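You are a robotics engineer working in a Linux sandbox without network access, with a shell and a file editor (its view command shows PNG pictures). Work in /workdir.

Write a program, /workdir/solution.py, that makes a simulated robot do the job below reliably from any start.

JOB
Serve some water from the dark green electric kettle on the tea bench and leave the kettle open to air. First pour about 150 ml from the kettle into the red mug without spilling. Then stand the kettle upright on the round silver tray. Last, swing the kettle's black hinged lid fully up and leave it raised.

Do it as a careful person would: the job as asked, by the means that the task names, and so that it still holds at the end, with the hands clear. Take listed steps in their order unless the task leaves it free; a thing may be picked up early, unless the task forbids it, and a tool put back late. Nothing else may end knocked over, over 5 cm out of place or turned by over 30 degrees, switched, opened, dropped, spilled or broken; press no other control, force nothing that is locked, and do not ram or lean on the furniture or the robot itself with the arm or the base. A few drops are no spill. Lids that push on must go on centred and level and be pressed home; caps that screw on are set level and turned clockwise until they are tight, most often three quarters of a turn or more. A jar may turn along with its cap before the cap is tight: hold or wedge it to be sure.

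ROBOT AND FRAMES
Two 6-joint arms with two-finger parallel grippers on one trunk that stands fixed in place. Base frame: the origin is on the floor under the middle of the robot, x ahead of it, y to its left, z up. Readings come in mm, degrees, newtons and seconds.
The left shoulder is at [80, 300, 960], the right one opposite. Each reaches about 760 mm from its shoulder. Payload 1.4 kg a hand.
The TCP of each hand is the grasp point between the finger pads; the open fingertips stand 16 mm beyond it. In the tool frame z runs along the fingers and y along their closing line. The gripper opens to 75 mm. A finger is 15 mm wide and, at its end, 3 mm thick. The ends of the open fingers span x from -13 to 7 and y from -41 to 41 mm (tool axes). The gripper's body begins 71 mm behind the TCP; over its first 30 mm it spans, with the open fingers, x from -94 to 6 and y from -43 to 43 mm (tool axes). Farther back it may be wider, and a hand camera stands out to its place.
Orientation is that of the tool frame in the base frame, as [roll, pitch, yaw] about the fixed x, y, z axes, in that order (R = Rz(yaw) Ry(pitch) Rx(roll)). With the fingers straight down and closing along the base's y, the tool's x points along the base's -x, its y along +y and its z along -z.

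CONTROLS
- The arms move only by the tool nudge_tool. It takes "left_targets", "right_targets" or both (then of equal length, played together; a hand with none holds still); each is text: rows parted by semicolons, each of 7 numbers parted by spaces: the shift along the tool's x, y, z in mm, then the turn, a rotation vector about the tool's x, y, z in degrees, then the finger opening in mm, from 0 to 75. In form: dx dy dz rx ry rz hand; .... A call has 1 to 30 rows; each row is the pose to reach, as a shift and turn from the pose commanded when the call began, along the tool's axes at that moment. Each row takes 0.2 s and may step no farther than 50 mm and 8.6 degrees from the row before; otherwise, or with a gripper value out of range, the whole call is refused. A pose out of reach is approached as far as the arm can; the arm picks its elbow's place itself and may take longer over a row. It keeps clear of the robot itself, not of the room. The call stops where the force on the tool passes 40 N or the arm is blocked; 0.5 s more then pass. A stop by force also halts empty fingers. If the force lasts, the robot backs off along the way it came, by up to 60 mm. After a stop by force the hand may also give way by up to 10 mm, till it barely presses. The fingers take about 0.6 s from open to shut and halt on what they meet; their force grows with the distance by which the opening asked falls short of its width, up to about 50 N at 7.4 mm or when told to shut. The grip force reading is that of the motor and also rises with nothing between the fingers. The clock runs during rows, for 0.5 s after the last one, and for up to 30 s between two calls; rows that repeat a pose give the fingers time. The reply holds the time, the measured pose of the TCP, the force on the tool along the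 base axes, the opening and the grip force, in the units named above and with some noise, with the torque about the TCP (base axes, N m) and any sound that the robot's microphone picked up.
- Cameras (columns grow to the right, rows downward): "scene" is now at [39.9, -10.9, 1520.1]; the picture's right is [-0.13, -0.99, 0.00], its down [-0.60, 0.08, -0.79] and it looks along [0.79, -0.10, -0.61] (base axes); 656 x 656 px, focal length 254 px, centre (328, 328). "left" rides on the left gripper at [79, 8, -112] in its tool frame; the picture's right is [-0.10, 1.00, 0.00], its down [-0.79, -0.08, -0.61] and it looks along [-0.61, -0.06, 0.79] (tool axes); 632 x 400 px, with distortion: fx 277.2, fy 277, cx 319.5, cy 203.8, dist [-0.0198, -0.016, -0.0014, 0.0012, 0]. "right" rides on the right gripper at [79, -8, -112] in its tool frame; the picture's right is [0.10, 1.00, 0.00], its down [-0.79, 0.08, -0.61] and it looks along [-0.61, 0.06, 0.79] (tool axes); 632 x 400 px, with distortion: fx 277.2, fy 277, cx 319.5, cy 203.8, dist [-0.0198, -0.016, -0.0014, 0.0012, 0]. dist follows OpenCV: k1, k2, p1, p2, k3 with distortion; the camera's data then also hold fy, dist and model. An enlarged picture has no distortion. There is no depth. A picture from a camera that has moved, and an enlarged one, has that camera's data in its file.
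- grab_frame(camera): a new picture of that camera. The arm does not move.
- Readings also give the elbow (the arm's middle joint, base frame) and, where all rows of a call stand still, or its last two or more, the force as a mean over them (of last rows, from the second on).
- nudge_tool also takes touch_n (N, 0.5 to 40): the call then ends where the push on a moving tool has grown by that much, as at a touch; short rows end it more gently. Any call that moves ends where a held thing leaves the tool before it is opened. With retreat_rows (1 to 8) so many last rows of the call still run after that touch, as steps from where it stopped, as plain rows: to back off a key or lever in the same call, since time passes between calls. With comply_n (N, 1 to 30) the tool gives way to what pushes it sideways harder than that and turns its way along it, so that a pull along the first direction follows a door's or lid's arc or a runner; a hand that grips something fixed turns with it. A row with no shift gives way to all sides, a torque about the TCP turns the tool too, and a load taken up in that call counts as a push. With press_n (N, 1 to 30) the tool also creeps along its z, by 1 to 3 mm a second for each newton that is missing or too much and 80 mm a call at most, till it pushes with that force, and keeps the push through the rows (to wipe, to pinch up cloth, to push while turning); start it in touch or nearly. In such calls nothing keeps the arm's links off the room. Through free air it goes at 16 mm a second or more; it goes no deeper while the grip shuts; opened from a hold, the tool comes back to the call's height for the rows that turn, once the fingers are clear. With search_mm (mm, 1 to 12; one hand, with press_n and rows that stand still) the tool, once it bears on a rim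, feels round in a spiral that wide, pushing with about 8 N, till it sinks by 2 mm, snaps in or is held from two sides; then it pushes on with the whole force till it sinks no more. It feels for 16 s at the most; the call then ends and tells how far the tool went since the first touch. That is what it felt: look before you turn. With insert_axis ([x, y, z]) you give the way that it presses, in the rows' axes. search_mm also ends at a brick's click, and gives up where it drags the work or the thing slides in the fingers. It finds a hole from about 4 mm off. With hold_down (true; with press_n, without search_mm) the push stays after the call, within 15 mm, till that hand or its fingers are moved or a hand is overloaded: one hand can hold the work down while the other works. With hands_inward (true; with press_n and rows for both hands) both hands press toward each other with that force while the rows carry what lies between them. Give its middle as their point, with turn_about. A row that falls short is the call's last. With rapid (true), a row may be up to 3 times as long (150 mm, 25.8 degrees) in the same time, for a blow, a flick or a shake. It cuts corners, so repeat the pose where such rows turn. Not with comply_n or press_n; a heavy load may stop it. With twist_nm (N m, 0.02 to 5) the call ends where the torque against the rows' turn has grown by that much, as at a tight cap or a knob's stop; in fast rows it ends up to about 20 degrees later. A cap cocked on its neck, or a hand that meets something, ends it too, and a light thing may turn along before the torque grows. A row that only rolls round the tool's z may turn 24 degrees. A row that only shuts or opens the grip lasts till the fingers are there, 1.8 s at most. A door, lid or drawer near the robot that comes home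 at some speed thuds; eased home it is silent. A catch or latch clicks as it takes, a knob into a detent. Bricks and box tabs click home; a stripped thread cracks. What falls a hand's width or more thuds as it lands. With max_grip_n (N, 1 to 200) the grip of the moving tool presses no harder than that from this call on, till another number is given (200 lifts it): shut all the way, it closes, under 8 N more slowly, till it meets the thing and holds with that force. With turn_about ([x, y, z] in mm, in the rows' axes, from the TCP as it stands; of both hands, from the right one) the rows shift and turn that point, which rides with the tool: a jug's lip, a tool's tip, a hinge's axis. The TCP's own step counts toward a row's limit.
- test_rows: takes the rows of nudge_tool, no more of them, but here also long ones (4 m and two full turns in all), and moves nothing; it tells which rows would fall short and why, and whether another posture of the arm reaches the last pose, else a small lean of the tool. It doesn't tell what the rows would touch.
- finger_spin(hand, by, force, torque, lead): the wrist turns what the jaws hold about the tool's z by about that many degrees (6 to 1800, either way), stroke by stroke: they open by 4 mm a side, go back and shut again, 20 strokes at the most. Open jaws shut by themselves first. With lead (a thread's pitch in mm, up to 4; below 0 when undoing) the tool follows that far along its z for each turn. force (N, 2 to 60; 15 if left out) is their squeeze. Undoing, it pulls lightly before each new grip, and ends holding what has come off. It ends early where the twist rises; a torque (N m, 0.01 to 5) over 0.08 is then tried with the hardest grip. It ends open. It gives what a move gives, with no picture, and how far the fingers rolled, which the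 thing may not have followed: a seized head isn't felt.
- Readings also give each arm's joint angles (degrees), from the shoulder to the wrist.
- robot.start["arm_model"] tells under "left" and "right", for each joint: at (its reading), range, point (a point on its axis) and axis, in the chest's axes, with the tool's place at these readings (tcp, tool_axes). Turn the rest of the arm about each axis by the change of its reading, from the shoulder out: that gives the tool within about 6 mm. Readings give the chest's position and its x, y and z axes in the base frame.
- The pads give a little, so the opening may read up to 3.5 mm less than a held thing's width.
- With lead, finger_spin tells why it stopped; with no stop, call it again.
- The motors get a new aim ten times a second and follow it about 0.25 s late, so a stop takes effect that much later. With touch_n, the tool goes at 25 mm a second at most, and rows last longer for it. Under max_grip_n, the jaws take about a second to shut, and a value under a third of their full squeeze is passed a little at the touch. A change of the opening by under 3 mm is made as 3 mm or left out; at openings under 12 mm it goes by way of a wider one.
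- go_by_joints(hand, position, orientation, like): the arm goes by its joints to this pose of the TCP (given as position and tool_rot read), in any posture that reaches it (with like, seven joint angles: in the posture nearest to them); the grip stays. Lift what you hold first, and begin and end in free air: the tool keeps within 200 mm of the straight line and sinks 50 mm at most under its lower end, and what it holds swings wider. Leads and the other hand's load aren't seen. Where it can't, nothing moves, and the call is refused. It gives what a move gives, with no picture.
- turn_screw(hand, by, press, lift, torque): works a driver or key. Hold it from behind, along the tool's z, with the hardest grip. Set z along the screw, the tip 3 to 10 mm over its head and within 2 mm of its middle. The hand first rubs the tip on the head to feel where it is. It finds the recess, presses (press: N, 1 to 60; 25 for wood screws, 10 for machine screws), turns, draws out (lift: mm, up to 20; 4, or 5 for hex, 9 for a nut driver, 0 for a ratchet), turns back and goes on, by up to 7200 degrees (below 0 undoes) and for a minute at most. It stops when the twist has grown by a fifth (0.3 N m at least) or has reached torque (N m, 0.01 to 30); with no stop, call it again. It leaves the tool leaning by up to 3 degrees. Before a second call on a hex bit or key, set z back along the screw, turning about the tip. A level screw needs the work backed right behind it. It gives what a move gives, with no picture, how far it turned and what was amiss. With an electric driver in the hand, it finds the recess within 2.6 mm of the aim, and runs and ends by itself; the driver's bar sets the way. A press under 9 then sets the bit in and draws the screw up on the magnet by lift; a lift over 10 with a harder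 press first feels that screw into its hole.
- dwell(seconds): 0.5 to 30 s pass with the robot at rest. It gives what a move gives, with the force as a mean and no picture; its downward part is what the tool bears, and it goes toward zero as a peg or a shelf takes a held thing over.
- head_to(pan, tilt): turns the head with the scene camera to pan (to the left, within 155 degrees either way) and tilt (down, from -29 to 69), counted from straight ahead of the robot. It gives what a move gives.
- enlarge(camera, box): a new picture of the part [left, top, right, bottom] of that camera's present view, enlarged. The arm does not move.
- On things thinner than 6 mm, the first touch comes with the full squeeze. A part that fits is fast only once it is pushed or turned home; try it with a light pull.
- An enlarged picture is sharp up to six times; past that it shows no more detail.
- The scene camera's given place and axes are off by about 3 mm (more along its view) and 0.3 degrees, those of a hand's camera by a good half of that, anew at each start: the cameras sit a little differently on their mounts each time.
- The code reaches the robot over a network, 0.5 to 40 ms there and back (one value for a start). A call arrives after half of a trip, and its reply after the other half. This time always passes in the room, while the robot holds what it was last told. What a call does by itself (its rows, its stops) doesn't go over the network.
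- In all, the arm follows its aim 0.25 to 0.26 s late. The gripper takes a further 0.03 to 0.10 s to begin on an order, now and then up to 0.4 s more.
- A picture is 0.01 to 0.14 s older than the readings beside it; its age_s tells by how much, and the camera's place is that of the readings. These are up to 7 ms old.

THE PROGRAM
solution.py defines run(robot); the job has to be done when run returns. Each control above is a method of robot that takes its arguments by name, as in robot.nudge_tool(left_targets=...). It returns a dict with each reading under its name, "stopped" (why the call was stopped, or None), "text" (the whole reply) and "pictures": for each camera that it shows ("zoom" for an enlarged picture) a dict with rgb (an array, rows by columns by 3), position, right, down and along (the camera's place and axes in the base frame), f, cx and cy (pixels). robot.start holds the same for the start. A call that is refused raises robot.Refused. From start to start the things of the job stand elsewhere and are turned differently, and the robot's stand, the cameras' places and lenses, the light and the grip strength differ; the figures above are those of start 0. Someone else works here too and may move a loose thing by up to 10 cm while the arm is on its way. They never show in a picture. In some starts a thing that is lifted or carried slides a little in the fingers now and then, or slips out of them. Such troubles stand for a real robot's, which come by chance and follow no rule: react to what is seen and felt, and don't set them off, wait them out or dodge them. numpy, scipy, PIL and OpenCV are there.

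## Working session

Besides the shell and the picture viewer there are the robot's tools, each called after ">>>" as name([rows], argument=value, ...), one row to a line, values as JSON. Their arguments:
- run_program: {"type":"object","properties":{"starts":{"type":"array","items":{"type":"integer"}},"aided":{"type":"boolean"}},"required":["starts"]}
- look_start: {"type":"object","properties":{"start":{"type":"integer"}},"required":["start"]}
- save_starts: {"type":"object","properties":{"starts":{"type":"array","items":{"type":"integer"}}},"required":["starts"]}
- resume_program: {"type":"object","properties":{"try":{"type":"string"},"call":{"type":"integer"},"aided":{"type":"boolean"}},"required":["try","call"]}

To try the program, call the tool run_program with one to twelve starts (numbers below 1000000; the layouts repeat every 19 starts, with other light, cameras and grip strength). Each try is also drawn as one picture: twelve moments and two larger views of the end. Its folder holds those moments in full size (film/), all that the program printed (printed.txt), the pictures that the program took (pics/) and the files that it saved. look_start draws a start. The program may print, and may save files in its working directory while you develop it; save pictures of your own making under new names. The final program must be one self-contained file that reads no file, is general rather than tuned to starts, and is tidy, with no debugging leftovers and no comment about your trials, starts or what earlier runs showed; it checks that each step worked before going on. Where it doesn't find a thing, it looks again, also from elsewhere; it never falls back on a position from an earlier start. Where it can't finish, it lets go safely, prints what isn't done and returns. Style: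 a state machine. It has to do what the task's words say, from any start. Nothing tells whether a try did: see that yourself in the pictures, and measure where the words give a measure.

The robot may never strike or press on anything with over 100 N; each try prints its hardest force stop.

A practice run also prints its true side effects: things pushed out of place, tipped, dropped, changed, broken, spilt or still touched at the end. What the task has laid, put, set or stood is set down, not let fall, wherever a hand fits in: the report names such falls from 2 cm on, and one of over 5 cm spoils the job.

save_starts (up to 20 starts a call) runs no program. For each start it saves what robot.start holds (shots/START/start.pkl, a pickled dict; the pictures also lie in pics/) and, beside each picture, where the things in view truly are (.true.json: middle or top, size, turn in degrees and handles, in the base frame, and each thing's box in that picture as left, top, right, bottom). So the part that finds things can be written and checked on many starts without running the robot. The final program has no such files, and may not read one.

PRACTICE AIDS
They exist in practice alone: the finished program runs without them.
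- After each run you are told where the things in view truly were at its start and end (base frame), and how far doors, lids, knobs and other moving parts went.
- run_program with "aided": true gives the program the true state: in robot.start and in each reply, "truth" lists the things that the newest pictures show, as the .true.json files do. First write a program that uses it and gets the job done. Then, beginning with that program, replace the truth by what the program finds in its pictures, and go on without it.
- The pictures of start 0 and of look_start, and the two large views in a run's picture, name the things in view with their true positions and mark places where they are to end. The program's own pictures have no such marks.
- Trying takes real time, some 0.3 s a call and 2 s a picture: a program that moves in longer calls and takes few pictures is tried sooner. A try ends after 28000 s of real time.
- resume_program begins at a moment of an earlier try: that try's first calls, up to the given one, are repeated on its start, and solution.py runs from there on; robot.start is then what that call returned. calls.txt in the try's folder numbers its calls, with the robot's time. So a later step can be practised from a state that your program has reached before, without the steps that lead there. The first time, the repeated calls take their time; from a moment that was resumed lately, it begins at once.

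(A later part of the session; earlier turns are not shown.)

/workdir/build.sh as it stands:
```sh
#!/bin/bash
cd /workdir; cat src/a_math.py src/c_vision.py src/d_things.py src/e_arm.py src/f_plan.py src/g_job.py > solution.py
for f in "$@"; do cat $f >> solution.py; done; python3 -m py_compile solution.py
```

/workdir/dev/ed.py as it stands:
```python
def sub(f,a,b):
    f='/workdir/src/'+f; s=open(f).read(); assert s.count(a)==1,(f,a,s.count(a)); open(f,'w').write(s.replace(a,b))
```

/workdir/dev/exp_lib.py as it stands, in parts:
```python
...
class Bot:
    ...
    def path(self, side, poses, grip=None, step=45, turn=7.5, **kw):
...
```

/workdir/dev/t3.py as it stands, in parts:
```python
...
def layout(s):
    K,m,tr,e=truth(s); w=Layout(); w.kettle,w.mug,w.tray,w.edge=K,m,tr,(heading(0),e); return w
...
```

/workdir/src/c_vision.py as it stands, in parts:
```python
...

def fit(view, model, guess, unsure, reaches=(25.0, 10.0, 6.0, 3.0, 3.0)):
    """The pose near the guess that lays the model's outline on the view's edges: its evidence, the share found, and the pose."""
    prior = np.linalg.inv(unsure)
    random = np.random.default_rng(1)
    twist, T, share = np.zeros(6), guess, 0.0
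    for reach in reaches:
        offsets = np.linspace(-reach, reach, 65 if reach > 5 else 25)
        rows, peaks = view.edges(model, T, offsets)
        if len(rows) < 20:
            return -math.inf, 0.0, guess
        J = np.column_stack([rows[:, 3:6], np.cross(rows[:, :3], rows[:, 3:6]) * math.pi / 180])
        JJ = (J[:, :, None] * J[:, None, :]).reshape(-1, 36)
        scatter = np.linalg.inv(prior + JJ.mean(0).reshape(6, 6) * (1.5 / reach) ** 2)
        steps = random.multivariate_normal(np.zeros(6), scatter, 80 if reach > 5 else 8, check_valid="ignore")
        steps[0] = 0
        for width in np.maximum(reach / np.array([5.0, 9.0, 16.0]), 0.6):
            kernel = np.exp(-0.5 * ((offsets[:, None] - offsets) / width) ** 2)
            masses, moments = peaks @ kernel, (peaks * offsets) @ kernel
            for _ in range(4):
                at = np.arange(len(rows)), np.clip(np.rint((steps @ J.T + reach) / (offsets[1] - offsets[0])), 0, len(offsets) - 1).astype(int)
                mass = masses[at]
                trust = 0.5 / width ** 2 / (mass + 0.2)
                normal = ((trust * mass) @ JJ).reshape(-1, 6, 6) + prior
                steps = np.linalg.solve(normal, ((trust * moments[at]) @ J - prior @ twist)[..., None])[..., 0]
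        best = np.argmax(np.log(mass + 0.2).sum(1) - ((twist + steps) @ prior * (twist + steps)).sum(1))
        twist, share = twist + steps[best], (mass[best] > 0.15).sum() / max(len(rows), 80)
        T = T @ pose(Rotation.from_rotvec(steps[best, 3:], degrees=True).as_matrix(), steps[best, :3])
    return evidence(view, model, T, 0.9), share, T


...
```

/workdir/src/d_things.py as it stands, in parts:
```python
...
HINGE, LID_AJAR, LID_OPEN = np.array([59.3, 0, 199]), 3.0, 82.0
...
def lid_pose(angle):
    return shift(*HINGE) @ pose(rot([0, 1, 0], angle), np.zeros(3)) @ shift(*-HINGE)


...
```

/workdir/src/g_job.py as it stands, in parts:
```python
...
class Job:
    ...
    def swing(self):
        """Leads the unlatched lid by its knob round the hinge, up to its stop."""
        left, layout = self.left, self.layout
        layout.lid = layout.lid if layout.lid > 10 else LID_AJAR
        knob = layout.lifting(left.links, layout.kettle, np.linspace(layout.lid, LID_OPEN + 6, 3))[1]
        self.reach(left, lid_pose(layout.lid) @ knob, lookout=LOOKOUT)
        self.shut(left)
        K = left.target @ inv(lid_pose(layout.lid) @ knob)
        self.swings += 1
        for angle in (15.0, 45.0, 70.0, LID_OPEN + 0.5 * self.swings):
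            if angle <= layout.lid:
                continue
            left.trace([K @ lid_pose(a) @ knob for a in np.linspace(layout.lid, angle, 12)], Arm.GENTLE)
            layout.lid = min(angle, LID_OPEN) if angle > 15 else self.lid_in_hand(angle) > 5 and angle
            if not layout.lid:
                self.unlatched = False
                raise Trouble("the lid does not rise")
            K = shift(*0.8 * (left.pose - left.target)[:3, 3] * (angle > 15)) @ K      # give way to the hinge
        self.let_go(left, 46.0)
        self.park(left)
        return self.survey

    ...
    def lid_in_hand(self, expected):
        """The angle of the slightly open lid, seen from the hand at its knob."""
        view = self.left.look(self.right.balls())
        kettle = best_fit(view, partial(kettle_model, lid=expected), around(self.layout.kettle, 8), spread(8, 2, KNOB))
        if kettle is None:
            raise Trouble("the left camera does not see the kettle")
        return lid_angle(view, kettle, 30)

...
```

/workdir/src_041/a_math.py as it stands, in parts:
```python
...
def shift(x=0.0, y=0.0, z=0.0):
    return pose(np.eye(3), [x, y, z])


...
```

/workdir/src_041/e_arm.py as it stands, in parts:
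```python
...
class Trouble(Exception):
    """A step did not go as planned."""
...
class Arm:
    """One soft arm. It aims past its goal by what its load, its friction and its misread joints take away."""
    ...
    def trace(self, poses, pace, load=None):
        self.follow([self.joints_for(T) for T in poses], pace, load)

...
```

```bash
cd /workdir; cat src/f_plan.py src/y_dev.py
```

```text
# ---------------------------------------------------------------- planning

def handle_grip(angle, pitch, depth=7.0):
    """The tool on the handle, in the kettle's frame; at angle 0 the fingers point at the kettle's middle."""
    return pose(rot([0, 1, 0], BAR_SLANT) @ hand_axes(180 + angle, pitch), BAR) @ shift(z=depth)


def knob_grip(pitch):
    """The tool on the lid's knob, with the fingers along the hinge."""
    return pose(hand_axes(90, pitch), KNOB - (3 + min(0, pitch) / 4) * UP) @ shift(z=0.5 * max(0, pitch) + 2)


NEAR, FAR = 48.0, 88.0      # how far before a grip the hand stops to look
LOOKOUT = shift(50, 0, -125)    # from here, before the knob, the hand's camera sees most of the kettle
SINK, HOLD_SINK = 22.0, 13.0    # how much farther the narrowed fingers go for a deep grip on the handle


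def backed(T, distance=FAR, sink=0.0):
    """The tool drawn back from T, and up once the fingers are clear."""
    return shift(z=np.interp(distance, [0, NEAR, FAR], [0, 4, 30])) @ T @ shift(z=-distance - sink)


# The fingers take the handle from the side, so that pouring is a roll of the hand. With the wrist bent far
# aside, the kettle hangs close to the forearm and weighs least on the soft joints.
CARRY_GRIP, CARRY_WRIST = handle_grip(-90, 0, 12 + SINK), -80.0
WEIGHT, MASS_CENTRE, LIFT = 10.5, np.array([5.0, 0, 75]), 48.0
FIRST_TILT, LAST_TILT = 52.0, 104.0
EASY_SAG = 70.0             # an arm that ends a move much farther than this below its aim counts as blocked


def carried(links, point, place, tilt=0.0, wrist=CARRY_WRIST):
    """The carried kettle's pose with its point at the place, its spout tilted down, and the wrist bent as given."""
    R = rot([0, 1, 0], -tilt)
    T = pose(R, -R @ point) @ CARRY_GRIP
    yaw = wrist - bearing(T[:3, 2])
    aside = -(rot(UP, yaw) @ apply(T, [-links.OFFSET, 0, -links.HAND]))[1]
    way = place - links.base
    R = rot(UP, yaw + bearing(way) - math.degrees(math.asin(np.clip(aside / math.hypot(way[0], way[1]), -1, 1)))) @ R
    return pose(R, place - R @ point)


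def pouring(links, spout, mug, tilt, wrist):
    """The kettle's pose at this tilt, with its spout over the mug and its foot off the bench."""
    over = mug + max(MUG_HEIGHT + 21, SPOUT[2] * math.cos(math.radians(tilt)) + LIFT) * UP
    backward = heading(bearing(carried(links, spout, over, tilt, wrist)[:, 1]) - 90)
    return carried(links, spout, over + np.interp(tilt, [35, 62], [50, 18]) * backward, tilt, wrist)


def sag(links, q, held, weight=WEIGHT):
    """How far the command must lead the tool to bear the kettle, which has the pose held in the tool's frame."""
    lead = links.offset(q, weight * UP, apply(held, MASS_CENTRE))
    return gap(links.tool(q), links.tool(q + lead))[0]


def tug(K, pull):
    """The loads of the left hand, which pulls the knob of the kettle at K, and of the right one, which keeps the kettle standing."""
    back, hinge = K[:3, 0], K[:3, 1]
    down, across = max(0.0, pull - 4), pull / 4
    couple = 0.014 * pull + 0.1235 * down - 0.112 * across + 0.15
    return np.r_[pull * UP - across * back, 0.5 * hinge], np.r_[across * back - down * UP, -couple * hinge]


class Layout:
    """Where the things stand, and the plans that follow from it."""

    def __init__(self):
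        self.kettle = self.mug = self.tray = self.edge = None
        self.lid = 0.0

    def depth(self, points):
        """How far behind the bench's front edge."""
        return points @ self.edge[0] - self.edge[1]

    def kettle_balls(self):
        lid = placed(lid_pose(self.lid), np.array([[0, 0, 200, 62.0]])) if self.lid > 4 else NOTHING
        return placed(self.kettle, np.vstack([KETTLE_BALLS, lid]))

    def on_tray(self):
        return np.linalg.norm((self.kettle[:3, 3] - self.tray)[:2]) < 35 and lean(self.kettle) < 4

    def clearance(self, *others):
        """A function for the gap that balls leave to the others, the mug, the tray, the bench and all that stands at its back."""
        things = np.vstack([*others, placed(shift(*self.mug), MUG_BALLS), placed(shift(*self.tray), TRAY_BALLS)])

        def gap_left(balls):
            above, depth = balls[:, 2] - balls[:, 3] - BENCH, self.depth(balls[:, :3]) + balls[:, 3]
            return min(room(balls, things), above.min() + 10, np.maximum(above - 250, 280 - depth).min(), (450 - depth).min())

        return gap_left

    def ease(self, links, poses, *others):
        """How freely an arm takes all these poses: the least of its joint margins and of its gaps, a degree for 1.5 mm."""
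        joints = [links.solve(T) for T in poses]
        least = min(map(links.margin, joints))
        if least < 0:
            return least
        gap_left = self.clearance(*others)
        return min(least, min(gap_left(links.balls(q, 54)) for q in joints) / 1.5)

    def lifting_spot(self, links):
        """A free place near the kettle where the arm can bear it."""
        here = self.kettle[:3, 3]
        if np.linalg.norm(here - self.tray) < TRAY_RADIUS + BODY[0, 0]:
            return here
        steps = np.stack(np.meshgrid(*[np.arange(-240.0, 241, 10)] * 2, [0.0]), -1).reshape(-1, 3)
        ways = here + np.linspace(0, 1, 8)[:, None, None] * steps
        fits = (self.depth(ways[-1]) > min(82, self.depth(here) - 1)) & (self.depth(ways[-1]) < max(self.depth(here), 130) + 1)
        reach = np.linalg.norm(ways[-1] - links.base, axis=1)
        cost = np.maximum(reach - 570, 0) + np.maximum(470 - reach, 0) + 0.3 * np.linalg.norm(steps, axis=1)
        for thing in (self.tray, self.mug):
            distances = np.linalg.norm(ways - thing, axis=2)
            fits &= (distances > min(230, np.linalg.norm(here - thing) - 1)).all(0)
            cost += 3 * np.maximum(235 - distances[-1], 0)
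        return ways[-1][np.argmin(np.where(fits, cost, np.inf))]

    def slide_to(self, goal):
        """The kettle's poses on the bench from here to the goal, with the handle passing on the robot's side."""
        here, a, b = self.kettle[:3, 3], bearing(self.kettle[:, 0]) % 360, bearing(goal[:, 0]) % 360
        n = int(max(abs(b - a) / 4, np.linalg.norm(goal[:3, 3] - here) / 12)) + 2
        return [standing(here + s * (goal[:3, 3] - here), a + s * (b - a)) for s in np.linspace(0, 1, n)]

    def can_take(self, links, K):
        T = K @ CARRY_GRIP
        return self.ease(links, [T, backed(T, FAR, SINK)]) > 4 and -74 < links.solve(T)[4] < 30 and links.margin(links.solve(T)) > 8

    def turning(self, arms):
        """The arm, grip and slide that bring the kettle farthest toward where the right arm can take it."""
        right = arms[1].links
        path = self.slide_to(carried(right, np.zeros(3), self.lifting_spot(right), wrist=-56))
        options = []
        for arm, angle, pitch in itertools.product(arms, range(-90, 91, 15), (12, 24)):
            grip = handle_grip(angle, pitch)
            least = self.ease(arm.links, [backed(path[0] @ grip)])
            for n, K in enumerate(path):
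                T = K @ grip
                least = min(least, self.ease(arm.links, [T]), 105 - abs(wrap(bearing(T[:, 2]) - bearing(self.edge[0]))))
                if least < 6:
                    break
                ease = min(least, self.ease(arm.links, [backed(T)]))
                if n > 0 and ease >= 6:
                    score = 100 * n / (len(path) - 1) + 30 * self.can_take(right, K) + min(ease, 25) - pitch / 3 - abs(angle) / 30
                    options.append((score, arm, grip, path[:n + 1]))
        if not options:
            raise Trouble("neither hand can get at the kettle's handle")
        return max(options, key=lambda option: option[0])[1:]

    def route(self, links, A, B):
        """Tool poses that carry the kettle from A to above B: low, but over the mug's height wherever that is near."""
        poses = []
        for T in links.arc(A, B):
            foot = apply(T @ inv(CARRY_GRIP), ring(BODY[0, 0], 0))
            need = np.interp(np.linalg.norm((foot - self.mug)[:, :2], axis=1).min(), [170, 270], [MUG_HEIGHT + 20, LIFT])
            poses.append(shift(z=max(0.0, BENCH + need - foot[:, 2].min())) @ T)
        return [T for T in poses[:-1] if links.margin(links.solve(T)) > 0] + poses[-1:]

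    def lifting(self, links, K, angles, *others):
        """The best score, with its grip, for the left hand to lead the lid of the kettle at K through these angles."""
        options = []
        for pitch in (8, 0, -5, -10):
            poses = [K @ lid_pose(a) @ knob_grip(pitch) for a in angles]
            ease = min(self.ease(links, poses, *others), self.ease(links, [poses[0] @ LOOKOUT, backed(poses[0]), backed(poses[-1])]))
            options.append((min(ease, 12) + (pitch + 10) / 4 - 50 * (ease < 3), knob_grip(pitch)))
        return max(options, key=lambda option: option[0])

    def unlatching(self, arms, K):
        """The best score, with its grips, for the right hand to hold the kettle at K while the left one tugs at the lid."""
        left, right = (arm.links for arm in arms)
        options = []
        for angle in range(-75, -29, 15):
            hold = shift(z=-15) @ handle_grip(angle, 10, 12 + HOLD_SINK)
            poses = [K @ hold, backed(K @ hold, FAR, HOLD_SINK)]
            ease = self.ease(right, poses)
            if ease > 3:
                score, knob = self.lifting(left, K, (0, 30), *(right.balls(right.solve(T), 22) for T in poses))
                options.append((score + min(ease - 12, 0) - angle / 6, hold, knob))
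        return max(options, key=lambda option: option[0], default=(-99, None, None))

    def opening(self, arms, K, unlatched=False):
        """The score for all that remains to be done to the lid; below zero it cannot be done."""
        swing = self.lifting(arms[0].links, K, np.linspace(self.lid, LID_OPEN + 6, 3))[0]
        return swing if unlatched or swing < 0 else min(swing + 5, self.unlatching(arms, K)[0])

    def landing(self, arms, held):
        """The kettle's pose on the tray: as upright as the wrist can hold it, and turned so that its lid can be opened."""
        links, now, away = arms[1].links, CARRY_GRIP @ held, self.tray - arms[0].links.base
        place = self.tray + 4 * UP - np.clip(np.linalg.norm(away) - 670, 0, 15) * heading(bearing(away))
        options = []
        for yaw in range(-175, -89, 5):
            upright = standing(place, yaw)
            opening = max(-20, self.opening(arms, upright))
            for share in (1.0, 0.7, 0.4, 0.0):
                K = blend(standing(place, yaw - bearing(now[:, 0])) @ pose(now[:3, :3], np.zeros(3)), upright, share)
                K = shift(z=BODY[0, 0] * math.sin(math.radians(lean(K)))) @ K
                T = K @ inv(held)
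                ease = self.ease(links, [T, shift(z=LIFT) @ T, backed(T, NEAR, SINK), backed(T, FAR, SINK)])
                if ease > 0:
                    options.append((opening - 2 * lean(K) + 3 * min(ease, 6) - max(0, sag(links, links.solve(T), held) - 85) / 3, K))
        if not options:
            raise Trouble("the right arm cannot stand the kettle there")
        return max(options, key=lambda option: option[0])[1]

    def pouring_wrist(self, links, spout):
        """The wrist's bend for pouring: the most that reaches all tilts."""
        def margin(wrist):
            return min(8, *(links.margin(links.solve(pouring(links, spout, self.mug, tilt, wrist) @ CARRY_GRIP))
                            for tilt in (FIRST_TILT, 70, LAST_TILT)))

        return max(range(-72, -19, 6), key=margin)

    def viewpoint(self, arm, kettles, others, aims):
        """Joints from which the arm's camera looks steeply into the mug and sees the kettles' tops well beside its own fingers."""
        links, mouth = arm.links, self.mug + MUG_HEIGHT * UP
        wanted = np.vstack([ring(44, 0)[::15] + mouth] + [apply(K, [SPOUT, KNOB]) for K in kettles])
        gap_left = self.clearance(others, aims, *(placed(K, KETTLE_BALLS) for K in kettles))

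        def misfit(q):
            camera, balls = links.tool(q) @ arm.mount, links.balls(q, 0)
            eye, local = camera[:3, 3], apply(inv(camera), wanted)
            slope = math.degrees(math.asin(unit(eye - mouth)[2]))
            outside = np.maximum(np.abs(local[:, :2] / np.maximum(local[:, 2:], 1)) - [0.88, 0.52], 0).ravel()
            return np.r_[max(0, 54 - slope) / 3, 30 * outside, max(0, 45 - gap_left(balls)) / 2,
                         np.maximum(16 - sight_gaps(eye, wanted, balls[:-len(links.CAMERA)]), 0) / 4,
                         np.maximum(10 - sight_gaps(eye, wanted[:7], others), 0) / 6]

        toward = bearing(mouth - links.base)
        bounds = links.LOW + [8, 8, 27, 8, 8, 6], links.HIGH - 6
        results = [least_squares(misfit, [toward + 10, 40, 32, 20, aside, roll], bounds=bounds, x_scale=10, max_nfev=40)
                   for roll in (-105, -35, 35, 105) for aside in (-30, 20)]
        return min(results, key=lambda result: result.cost).x

import pickle, inspect, time, traceback
np.set_printoptions(precision=1, suppress=True, linewidth=220)
MODEL = {"kettle c": (29, 0, 98), "kettle h": (122.6, 0, 113), "kettle lid c": (1, 0.5, 199), "kettle lid h": (-15, 0, 222),
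         "kettle lid p": (59.3, 0, 199), "ax": (59.3, 100, 199), "kettle switch c": (53, -96.7, 22), "kettle switch h": (56, -101, 26), "kettle switch p": (34.2, -63, 22)}
D = {"n": 0, "calls": 0, "clock": 0, "fits": 0}

def thing(name):
    t = [x for x in D.get("truth") or [] if x["name"] == name and "centre" in x]
    return t[0] if t else None

def true_kettle():
    p = {}
    for x in D.get("truth") or []:
        if x["name"].startswith("kettle") and "centre" in x:
            p[x["name"] + " c"] = x["centre"]
            p[x["name"] + " h"] = x["handles"][0]
            if "pivot" in x:
                p[x["name"] + " p"] = x["pivot"]
            if x["name"] == "kettle lid":
                p["ax"] = np.array(x["pivot"]) + 100 * np.array(x["axis"])
                if abs(x["now"]) > 1:
                    del p["kettle lid c"], p["kettle lid h"]
    if len(p) < 4:
        return None
    A = np.array([MODEL[k] for k in p], float)
    B = np.array([p[k] for k in p], float)
    R = Rotation.align_vectors(B - B.mean(0), A - A.mean(0))[0].as_matrix()
    return pose(R, B.mean(0) - R @ A.mean(0))

def true_mug():
    m = thing("mug")
    return None if m is None else np.array(m["centre"]) - 19.5 * heading(m["yaw"]) - 49 * UP

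def say(*a):
    print("%4d %5.1f" % (D["calls"], D["clock"]), *a, file=LOG, flush=True)

def kdesc():
    K = true_kettle()
    if K is None: return ""
    lid = thing("kettle lid")
    return "trueK %s yaw %.0f lean %.1f lid %s" % (K[:3, 3], bearing(K[:, 0]), lean(K), lid and lid["now"])

class Spy:
    def __init__(self, robot):
        self.r, self.start, self.Refused = robot, robot.start, robot.Refused
        D["truth"] = robot.start.get("truth")
    def __getattr__(self, name):
        def call(**k):
            D["calls"] += 1
            r = getattr(self.r, name)(**k)
            D["clock"] = r.get("clock", D["clock"])
            if r.get("truth"):
                names = {x["name"] for x in r["truth"]}
                D["truth"] = r["truth"] + [x for x in D["truth"] if x["name"] not in names and not x["name"].startswith("kettle")]
            if r.get("heard"): say("heard", r["heard"])
            if r.get("stopped"): say("STOPPED", r["stopped"])
            D["reply"] = r
            return r
        return call

_View_init = View.__init__
def _vi(self, picture, balls):
    _View_init(self, picture, balls); self.rgb, self.call = picture["rgb"], D["calls"]; self.png = cv2.imencode(".png", np.asarray(picture["rgb"]))[1]
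View.__init__ = _vi

def overlay(view, model, T):
    im = getattr(view, "im", None)
    if im is None: im = view.im = (255 * (np.asarray(view.rgb) / 255.) ** 0.75).astype(np.uint8)[:, :, ::-1].copy()
    off = np.linspace(-3, 3, 25)
    rows, peaks = view.edges(model, T, off)
    if len(rows):
        for (u, v), o in zip(view.project(apply(T, rows[:, :3])), (peaks @ np.exp(-0.5 * (off / 0.6) ** 2)) > 0.15):
            cv2.circle(im, (int(round(u * 4)), int(round(v * 4))), 4, (0, 255, 255) if o else (255, 0, 255), -1, cv2.LINE_AA, 2)
    cv2.imwrite("fit_%03d.jpg" % view.call, im)

_fit = fit
def fit(*a, **k):
    r = _fit(*a, **k); D.setdefault("last", []).append(r); return r

_best_fit = best_fit
def best_fit(view, model, guesses, *a, **k):
    D["last"] = []
    T = _best_fit(view, model, guesses, *a, **k)
    ev, share, B = max(D["last"], key=lambda r: r[0]); found, total = round(100 * share), 100
    name = getattr(model, "__name__", "kettle_model")[:-6]
    extra = ""
    if name == "kettle" and true_kettle() is not None:
        E = inv(true_kettle()) @ B
        extra = "vs true %s %s" % (apply(B, BAR) - apply(true_kettle(), BAR), rotvec(E[:3, :3]))
    if name == "mug" and true_mug() is not None:
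        extra = "vs true %s" % (B[:3, 3] - true_mug())
    say("  fit", inspect.stack()[1].function, name, "%d/%d ev%.0f" % (found, total, ev), "FAIL" if T is None else "", B[:3, 3], "moved %.0f/%.1f" % gap(guesses[0], B), extra)
    if name != "body": overlay(view, model, B)
    D.setdefault("dump", []).append(dict(call=view.call, who=inspect.stack()[1].function, name=name, lid=getattr(model, "keywords", {}).get("lid", 0), guesses=guesses, a=a, T=B, found=found, total=total,
        K=true_kettle(), mug=true_mug(), tray=thing("serving tray") and thing("serving tray")["centre"], frame=view.frame.copy(), f=view.f, centre=view.centre, balls=view.balls, png=view.png))
    return T
_water_in = water_in
def water_in(view, mug):
    r = _water_in(view, mug); j = D["job"]
    K, m = true_kettle(), true_mug()
    say("  WATER tilt %.1f" % j.tipping, np.array(r), "" if K is None or m is None else "lean %.1f spout %s" % (lean(K), rot(UP, -bearing(-K[:, 0] + K[:, 2])) @ (apply(K, SPOUT) - m)),
        "err", j.right.pose[:3, 3] - j.right.target[:3, 3])
    return r

_kettle_near = kettle_near
def kettle_near(view, place, lids):
    T = _kettle_near(view, place, lids); K = true_kettle()
    say("  NEAR", "None" if T is None else T[:3, 3], "" if T is None or K is None else "vs true %s %s" % ((T - K)[:3, 3], rotvec((inv(K) @ T)[:3, :3])), T is not None and len(lids) > 1 and "lid %d" % lid_angle(view, T))
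    if T is not None: overlay(view, partial(kettle_model, lid=lid_angle(view, T)), T)
    return T

def traced_call(cls, name, after=None):
    f = getattr(cls, name)
    def g(self, *a, **k):
        if after is None: say("==", name, kdesc()); checkpoint(self, name)
        r = f(self, *a, **k)
        if after: after(self, *a)
        return r
    g.__name__ = name
    setattr(cls, name, g)

def armdesc(arm):
    return "%s pos %s err %s dq %s lag %.0f w %.1f load %s" % (arm.side, arm.pose[:3, 3], arm.pose[:3, 3] - arm.target[:3, 3], arm.joints - arm.goal, gap(arm.reading, arm.command)[0], arm.width, arm.load[:3])

for name in "prepare survey turn take carry aim pour place unlatch swing recover give_up".split():
    if hasattr(Job, name): traced_call(Job, name)
traced_call(Arm, "follow", lambda arm, *a: say("    mv", armdesc(arm), kdesc() if arm in D["job"].engaged else ""))
traced_call(Arm, "fingers", lambda arm, o: say("  fingers", o, armdesc(arm), kdesc()))
traced_call(Arm, "correct", lambda arm, *e: say("  correct", arm.side, "bias", arm.bias))

def flat(o):
    if isinstance(o, View): return ("View", {k: getattr(o, k) for k in ("frame", "f", "centre", "size", "balls")})
    return o

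def checkpoint(job, name):
    own = lambda o, *skip: {k: flat(v) for k, v in vars(o).items() if k not in ("robot", "links", "arms", "prepare") + skip}
    D["ckpt"].append(pickle.dumps(dict(state=name, call=D["calls"], truth=D.get("truth"), job=own(job, "left", "right", "head", "layout", "engaged"), engaged={a.side: d for a, d in job.engaged.items()},
        left=own(job.left), right=own(job.right), head=own(job.head), layout=own(job.layout))))

def restored(robot):
    import base64
    c = pickle.loads(base64.b64decode(RESUME))
    def make(cls, d, **more):
        o = cls.__new__(cls)
        for k, v in d.items(): setattr(o, k, make(View, v[1]) if isinstance(v, tuple) and isinstance(v[0], str) and v[0] == "View" else v)
        vars(o).update(more); return o
    arms = tuple(make(Arm, c[s], robot=robot, links=Linkage(s)) for s in ("left", "right"))
    job = make(Job, c["job"], robot=robot, arms=arms, left=arms[0], right=arms[1], head=make(Head, c["head"], robot=robot, arms=arms), layout=make(Layout, c["layout"]),
               engaged={a: dict(c["engaged"])[a.side] for a in arms if a.side in c["engaged"]})
    D["calls"] = c["call"]; D["truth"] = D["truth"] or c["truth"]
    job.prepare = getattr(job, globals().get("RESUME_STATE") or c["state"])
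    return job

def run(robot):
    global LOG
    LOG = open("log.txt", "w")
    D.update(calls=0, clock=0, dump=[], ckpt=[])
    job = D["job"] = restored(Spy(robot)) if "RESUME" in globals() else Job(Spy(robot))
    try:
        job.run()
    except SystemExit:
        pass
    except Exception:
        traceback.print_exc(file=LOG); print("CRASH", traceback.format_exc()[-300:])
    say("end", kdesc())
    pickle.dump(D.get("dump"), open("dump.pkl", "wb"))
    pickle.dump(D["ckpt"], open("ckpt.pkl", "wb"))

_nudge = nudge
def nudge(robot, plans, **o):
    try:
        _nudge(robot, plans, **o)
    finally:
        if len(plans) > 1: say("  TUG", *[armdesc(a) for a in plans], kdesc())

Job.swings = 0
_lih = Job.lid_in_hand
def lid_in_hand(self, e):
    r = _lih(self, e); say("  LID seen", r, kdesc()); return r
Job.lid_in_hand = lid_in_hand
```

```bash
cd /workdir; cat > /tmp/e.py <<'EOF'
import sys; sys.path.insert(0,'dev')
from ed import sub
sub('src/g_job.py','''        layout.lid = layout.lid if layout.lid > 10 else LID_AJAR
''','''        if layout.lid <= 10:
            layout.lid = LID_AJAR
''')
sub('src/g_job.py','''        for angle in (15.0, 45.0, 70.0, LID_OPEN + 0.5 * self.swings):
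            if angle <= layout.lid:
                continue
            left.trace([K @ lid_pose(a) @ knob for a in np.linspace(layout.lid, angle, 12)], Arm.GENTLE)
            layout.lid = min(angle, LID_OPEN) if angle > 15 else self.lid_in_hand(angle) > 5 and angle
            if not layout.lid:
                self.unlatched = False
                raise Trouble("the lid does not rise")
            K = shift(*0.8 * (left.pose - left.target)[:3, 3] * (angle > 15)) @ K      # give way to the hinge
''','''
        def lead_to(angle):
            left.trace([K @ lid_pose(a) @ knob for a in np.linspace(layout.lid, angle, 12)], Arm.GENTLE)
            layout.lid = min(angle, LID_OPEN)

        if layout.lid < 15:
            lead_to(15.0)
            if self.lid_in_hand(15.0) <= 5:
                layout.lid, self.unlatched = 0.0, False
                raise Trouble("the lid does not rise")
        for angle in (45.0, 70.0, LID_OPEN + 0.5 * self.swings):
            if angle > layout.lid:
                lead_to(angle)
                K = shift(*0.8 * (left.pose - left.target)[:3, 3]) @ K      # give way to the hinge
''')
sub('src/c_vision.py','reaches=(25.0, 10.0, 6.0, 3.0, 3.0)','reaches=(20.0, 10.0, 8.0, 5.0, 3.0)')
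EOF
python3 /tmp/e.py; ./build.sh src/y_dev.py; python3 -c "
print([(s,s%19) for s in range(114,134)])"
```

```text
[(114, 0), (115, 1), (116, 2), (117, 3), (118, 4), (119, 5), (120, 6), (121, 7), (122, 8), (123, 9), (124, 10), (125, 11), (126, 12), (127, 13), (128, 14), (129, 15), (130, 16), (131, 17), (132, 18), (133, 0)]Traceback (most recent call last):
  File "/tmp/e.py", line 3, in <module>
    sub('src/g_job.py','''        layout.lid = layout.lid if layout.lid > 10 else LID_AJAR
    ~~~^^^^^^^^^^^^^^^^^^^^^^^^^^^^^^^^^^^^^^^^^^^^^^^^^^^^^^^^^^^^^^^^^^^^^^^^^^^^^^^^^^^
    ''','''        if layout.lid <= 10:
    ^^^^^^^^^^^^^^^^^^^^^^^^^^^^^^^^^^^
                layout.lid = LID_AJAR
                ^^^^^^^^^^^^^^^^^^^^^
    ''')
    ^^^^
  File "/workdir/dev/ed.py", line 2, in sub
    f='/workdir/src/'+f; s=open(f).read(); assert s.count(a)==1,(f,a,s.count(a)); open(f,'w').write(s.replace(a,b))
                           ~~~~^^^
FileNotFoundError: [Errno 2] No such file or directory: '/workdir/src/src/g_job.py'
```

>>> run_program(starts=[114,118,120,121,122,124], aided=true)

```text
start 114: the program ran to its end; ended at 688 s after 404 calls; force stops 0; side effects: none; picture: runs/042_start114/film.png
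truly, at the start (base frame, mm): kettle middle [564.0, 151.0, 1018.0], turned -174.0 degrees; mug middle [613.0, -351.0, 969.0], turned 30.0 degrees; serving tray top [531.0, -153.0, 922.0], turned 94.0 degrees; kettle lid middle [592.0, 153.0, 1119.0], turned to -0.0 degrees (shut 0.0, open 82.0); kettle switch middle [531.0, 245.0, 942.0], turned to -0.0 degrees (shut 0.0, open 14.0); serving tray middle [531.0, -153.0, 930.0], turned 94.0 degrees; tokens drawer middle [628.0, -430.0, 764.0], slid to 0.0 (shut 0.0, open 336.0); spoons drawer middle [628.0, 21.0, 764.0], slid to 0.0 (shut 0.0, open 336.0)
truly, at the end (base frame, mm): kettle middle [505.0, -178.0, 1022.0], turned -130.0 degrees; mug middle [613.0, -351.0, 969.0], turned 30.0 degrees; kettle lid middle [491.0, -195.0, 1180.0], turned to 81.9 degrees (shut 0.0, open 82.0); kettle switch middle [416.0, -134.0, 946.0], turned to 0.0 degrees (shut 0.0, open 14.0)
truly, parts that move: kettle lid turns from 0 (shut) to 82 (open) degrees: -0 at the start, -0 to 81.9 on the way, 81.9 at the end; kettle switch turns from 0 (shut) to 14 (open) degrees: -0 at the start, -0 to -0 on the way, 0 at the end; tokens drawer slides from 0 (shut) to 336 (open) mm: 0 at the start, 0 to 0 on the way, 0 at the end; spoons drawer slides from 0 (shut) to 336 (open) mm: 0 at the start, 0 to 0 on the way, 0 at the end
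Trouble in pour: the left camera does not see the mug
Done: about 146 ml poured.

start 118: the program ran to its end; ended at 423 s after 254 calls; force stops 0; side effects: none; picture: runs/042_start118/film.png
truly, at the start (base frame, mm): kettle middle [502.0, 183.0, 1018.0], turned 91.0 degrees; mug middle [565.0, -303.0, 969.0], turned -91.0 degrees; serving tray top [550.0, -60.0, 922.0], turned 0.0 degrees; kettle lid middle [501.0, 155.0, 1119.0], turned to -0.0 degrees (shut 0.0, open 82.0); kettle switch middle [598.0, 209.0, 942.0], turned to -0.0 degrees (shut 0.0, open 14.0); saucer middle [670.0, 280.0, 928.0], turned -115.0 degrees; spoons drawer middle [528.0, 121.0, 764.0], slid to 0.0 (shut 0.0, open 336.0); tokens drawer middle [528.0, -330.0, 764.0], slid to 0.0 (shut 0.0, open 336.0); tea glass middle [660.0, -380.0, 966.0], turned 150.0 degrees; serving tray middle [550.0, -60.0, 930.0], turned 0.0 degrees
truly, at the end (base frame, mm): kettle middle [533.0, -84.0, 1022.0], turned -123.0 degrees; mug middle [565.0, -303.0, 969.0], turned -91.0 degrees; serving tray top [550.0, -60.0, 922.0], turned 0.0 degrees; kettle lid middle [522.0, -103.0, 1180.0], turned to 81.9 degrees (shut 0.0, open 82.0)
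truly, parts that move: kettle lid turns from 0 (shut) to 82 (open) degrees: -0 at the start, -0 to 81.9 on the way, 81.9 at the end; kettle switch turns from 0 (shut) to 14 (open) degrees: -0 at the start, -0 to -0 on the way, 0 at the end; spoons drawer slides from 0 (shut) to 336 (open) mm: 0 at the start, 0 to 0 on the way, 0 at the end; tokens drawer slides from 0 (shut) to 336 (open) mm: 0 at the start, 0 to 0 on the way, 0 at the end; gas knob turns from 0 (shut) to 160 (open) degrees: 0 at the start, 0 to 0 on the way, 0 at the end; coffee plate dial turns from 0 (shut) to 160 (open) degrees: 0 at the start, 0 to 0 on the way, 0 at the end; sugar plunger slides from 0 (shut) to 12 (open) mm: -0 at the start, -0 to -0 on the way, -0 at the end; mill crank turns from 0 (shut) to 360 (open) degrees: -0 at the start, -0 to -0 on the way, -0 at the end
Done: about 154 ml poured.

start 120: the program ran to its end; ended at 312 s after 190 calls; force stops 0; side effects: none; picture: runs/042_start120/film.png
truly, at the start (base frame, mm): kettle middle [500.0, 199.0, 1018.0], turned -90.0 degrees; mug middle [473.0, -250.0, 969.0], turned 158.0 degrees; serving tray top [500.0, -10.0, 922.0], turned 0.0 degrees; kettle lid middle [501.0, 227.0, 1119.0], turned to -0.0 degrees (shut 0.0, open 82.0); kettle switch middle [403.0, 175.0, 942.0], turned to -0.0 degrees (shut 0.0, open 14.0); saucer middle [620.0, 330.0, 928.0], turned -115.0 degrees; spoons drawer middle [478.0, 171.0, 764.0], slid to 0.0 (shut 0.0, open 336.0); serving tray middle [500.0, -10.0, 930.0], turned 0.0 degrees; tea glass middle [610.0, -330.0, 966.0], turned 150.0 degrees; tokens drawer middle [478.0, -280.0, 764.0], slid to 0.0 (shut 0.0, open 336.0); coffee cup middle [731.0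, 280.0, 948.0], turned -180.0 degrees; coffee pot middle [693.0, 438.0, 972.0], turned -65.0 degrees
truly, at the end (base frame, mm): kettle middle [489.0, -44.0, 1022.0], turned -110.0 degrees; mug middle [473.0, -250.0, 969.0], turned 158.0 degrees; serving tray top [500.0, -10.0, 922.0], turned 0.0 degrees; kettle lid middle [482.0, -65.0, 1180.0], turned to 81.9 degrees (shut 0.0, open 82.0)
truly, parts that move: kettle lid turns from 0 (shut) to 82 (open) degrees: -0 at the start, -0 to 81.9 on the way, 81.9 at the end; kettle switch turns from 0 (shut) to 14 (open) degrees: -0 at the start, -0 to -0 on the way, 0 at the end; spoons drawer slides from 0 (shut) to 336 (open) mm: 0 at the start, 0 to 0 on the way, 0 at the end; tokens drawer slides from 0 (shut) to 336 (open) mm: 0 at the start, 0 to 0 on the way, 0 at the end; coffee plate dial turns from 0 (shut) to 160 (open) degrees: 0 at the start, 0 to 0 on the way, 0 at the end; coffee plunger slides from 0 (shut) to 12 (open) mm: -0 at the start, -0 to -0 on the way, -0 at the end; sugar plunger slides from 0 (shut) to 12 (open) mm: -0 at the start, -0 to -0 on the way, -0 at the end; tea plunger slides from 0 (shut) to 12 (open) mm: -0 at the start, -0 to -0 on the way, -0 at the end
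Done: about 151 ml poured.

start 121: the program ran to its end; ended at 344 s after 206 calls; force stops 0; side effects: none; picture: runs/042_start121/film.png
truly, at the start (base frame, mm): kettle middle [525.0, 274.0, 1018.0], turned -178.0 degrees; mug middle [599.0, -282.0, 969.0], turned 17.0 degrees; serving tray top [650.0, -60.0, 922.0], turned 0.0 degrees; kettle lid middle [553.0, 274.0, 1119.0], turned to -0.0 degrees (shut 0.0, open 82.0); kettle switch middle [497.0, 370.0, 942.0], turned to -0.0 degrees (shut 0.0, open 14.0); tokens drawer middle [628.0, -330.0, 764.0], slid to 0.0 (shut 0.0, open 336.0); spoons drawer middle [628.0, 121.0, 764.0], slid to 0.0 (shut 0.0, open 336.0); saucer middle [770.0, 280.0, 928.0], turned -115.0 degrees; serving tray middle [650.0, -60.0, 930.0], turned 0.0 degrees
truly, at the end (base frame, mm): kettle middle [622.0, -81.0, 1022.0], turned -124.0 degrees; mug middle [599.0, -282.0, 969.0], turned 17.0 degrees; kettle lid middle [610.0, -99.0, 1180.0], turned to 81.8 degrees (shut 0.0, open 82.0)
truly, parts that move: kettle lid turns from 0 (shut) to 82 (open) degrees: -0 at the start, -0 to 81.9 on the way, 81.8 at the end; kettle switch turns from 0 (shut) to 14 (open) degrees: -0 at the start, -0 to -0 on the way, 0 at the end; tokens drawer slides from 0 (shut) to 336 (open) mm: 0 at the start, 0 to 0 on the way, 0 at the end; spoons drawer slides from 0 (shut) to 336 (open) mm: 0 at the start, 0 to 0 on the way, 0 at the end; coffee plunger slides from 0 (shut) to 12 (open) mm: -0 at the start, -0 to -0 on the way, -0 at the end; sugar plunger slides from 0 (shut) to 12 (open) mm: -0 at the start, -0 to -0 on the way, -0 at the end; tea plunger slides from 0 (shut) to 12 (open) mm: -0 at the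 start, -0 to -0 on the way, -0 at the end
Done: about 146 ml poured.

start 122: the program ran to its end; ended at 385 s after 234 calls; force stops 0; side effects: none; picture: runs/042_start122/film.png
truly, at the start (base frame, mm): kettle middle [438.0, 260.0, 1018.0], turned 166.0 degrees; mug middle [485.0, -309.0, 969.0], turned -87.0 degrees; serving tray top [488.0, -102.0, 922.0], turned -85.0 degrees; kettle lid middle [466.0, 253.0, 1119.0], turned to -0.0 degrees (shut 0.0, open 82.0); kettle switch middle [438.0, 360.0, 942.0], turned to -0.0 degrees (shut 0.0, open 14.0); saucer middle [670.0, 330.0, 928.0], turned -115.0 degrees; spoons drawer middle [528.0, 171.0, 764.0], slid to 0.0 (shut 0.0, open 336.0); tokens drawer middle [528.0, -280.0, 764.0], slid to 0.0 (shut 0.0, open 336.0)
truly, at the end (base frame, mm): kettle middle [475.0, -128.0, 1022.0], turned -116.0 degrees; mug middle [485.0, -309.0, 969.0], turned -87.0 degrees; serving tray top [488.0, -102.0, 922.0], turned -85.0 degrees; kettle lid middle [466.0, -148.0, 1180.0], turned to 82.0 degrees (shut 0.0, open 82.0)
truly, parts that move: kettle lid turns from 0 (shut) to 82 (open) degrees: -0 at the start, -0 to 82 on the way, 82 at the end; kettle switch turns from 0 (shut) to 14 (open) degrees: -0 at the start, -0 to -0 on the way, 0 at the end; spoons drawer slides from 0 (shut) to 336 (open) mm: 0 at the start, 0 to 0 on the way, 0 at the end; tokens drawer slides from 0 (shut) to 336 (open) mm: 0 at the start, 0 to 0 on the way, 0 at the end; sugar plunger slides from 0 (shut) to 12 (open) mm: -0 at the start, -0 to -0 on the way, -0 at the end; tea plunger slides from 0 (shut) to 12 (open) mm: -0 at the start, -0 to -0 on the way, -0 at the end
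Done: about 151 ml poured.

start 124: the program ran to its end; ended at 431 s after 251 calls; force stops 0; side effects: none; picture: runs/042_start124/film.png
truly, at the start (base frame, mm): kettle middle [502.0, 139.0, 1018.0], turned -174.0 degrees; mug middle [530.0, -331.0, 969.0], turned 140.0 degrees; serving tray top [600.0, -110.0, 922.0], turned 0.0 degrees; kettle lid middle [530.0, 141.0, 1119.0], turned to -0.0 degrees (shut 0.0, open 82.0); kettle switch middle [469.0, 233.0, 942.0], turned to -0.0 degrees (shut 0.0, open 14.0); tokens drawer middle [578.0, -380.0, 764.0], slid to 0.0 (shut 0.0, open 336.0); serving tray middle [600.0, -110.0, 930.0], turned 0.0 degrees; spoons drawer middle [578.0, 71.0, 764.0], slid to 0.0 (shut 0.0, open 336.0); saucer middle [720.0, 230.0, 928.0], turned -115.0 degrees; tea glass middle [710.0, -430.0, 966.0], turned 150.0 degrees
truly, at the end (base frame, mm): kettle middle [581.0, -126.0, 1022.0], turned -123.0 degrees; mug middle [530.0, -331.0, 969.0], turned 140.0 degrees; kettle lid middle [570.0, -145.0, 1180.0], turned to 82.0 degrees (shut 0.0, open 82.0)
truly, parts that move: kettle lid turns from 0 (shut) to 82 (open) degrees: -0 at the start, -0 to 82 on the way, 82 at the end; kettle switch turns from 0 (shut) to 14 (open) degrees: -0 at the start, -0 to -0 on the way, 0 at the end; tokens drawer slides from 0 (shut) to 336 (open) mm: 0 at the start, 0 to 0 on the way, 0 at the end; spoons drawer slides from 0 (shut) to 336 (open) mm: 0 at the start, 0 to 0 on the way, 0 at the end; coffee plunger slides from 0 (shut) to 12 (open) mm: -0 at the start, -0 to -0 on the way, -0 at the end; sugar plunger slides from 0 (shut) to 12 (open) mm: -0 at the start, -0 to -0 on the way, -0 at the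 end; tea plunger slides from 0 (shut) to 12 (open) mm: -0 at the start, -0 to -0 on the way, -0 at the end
Done: about 153 ml poured.
```

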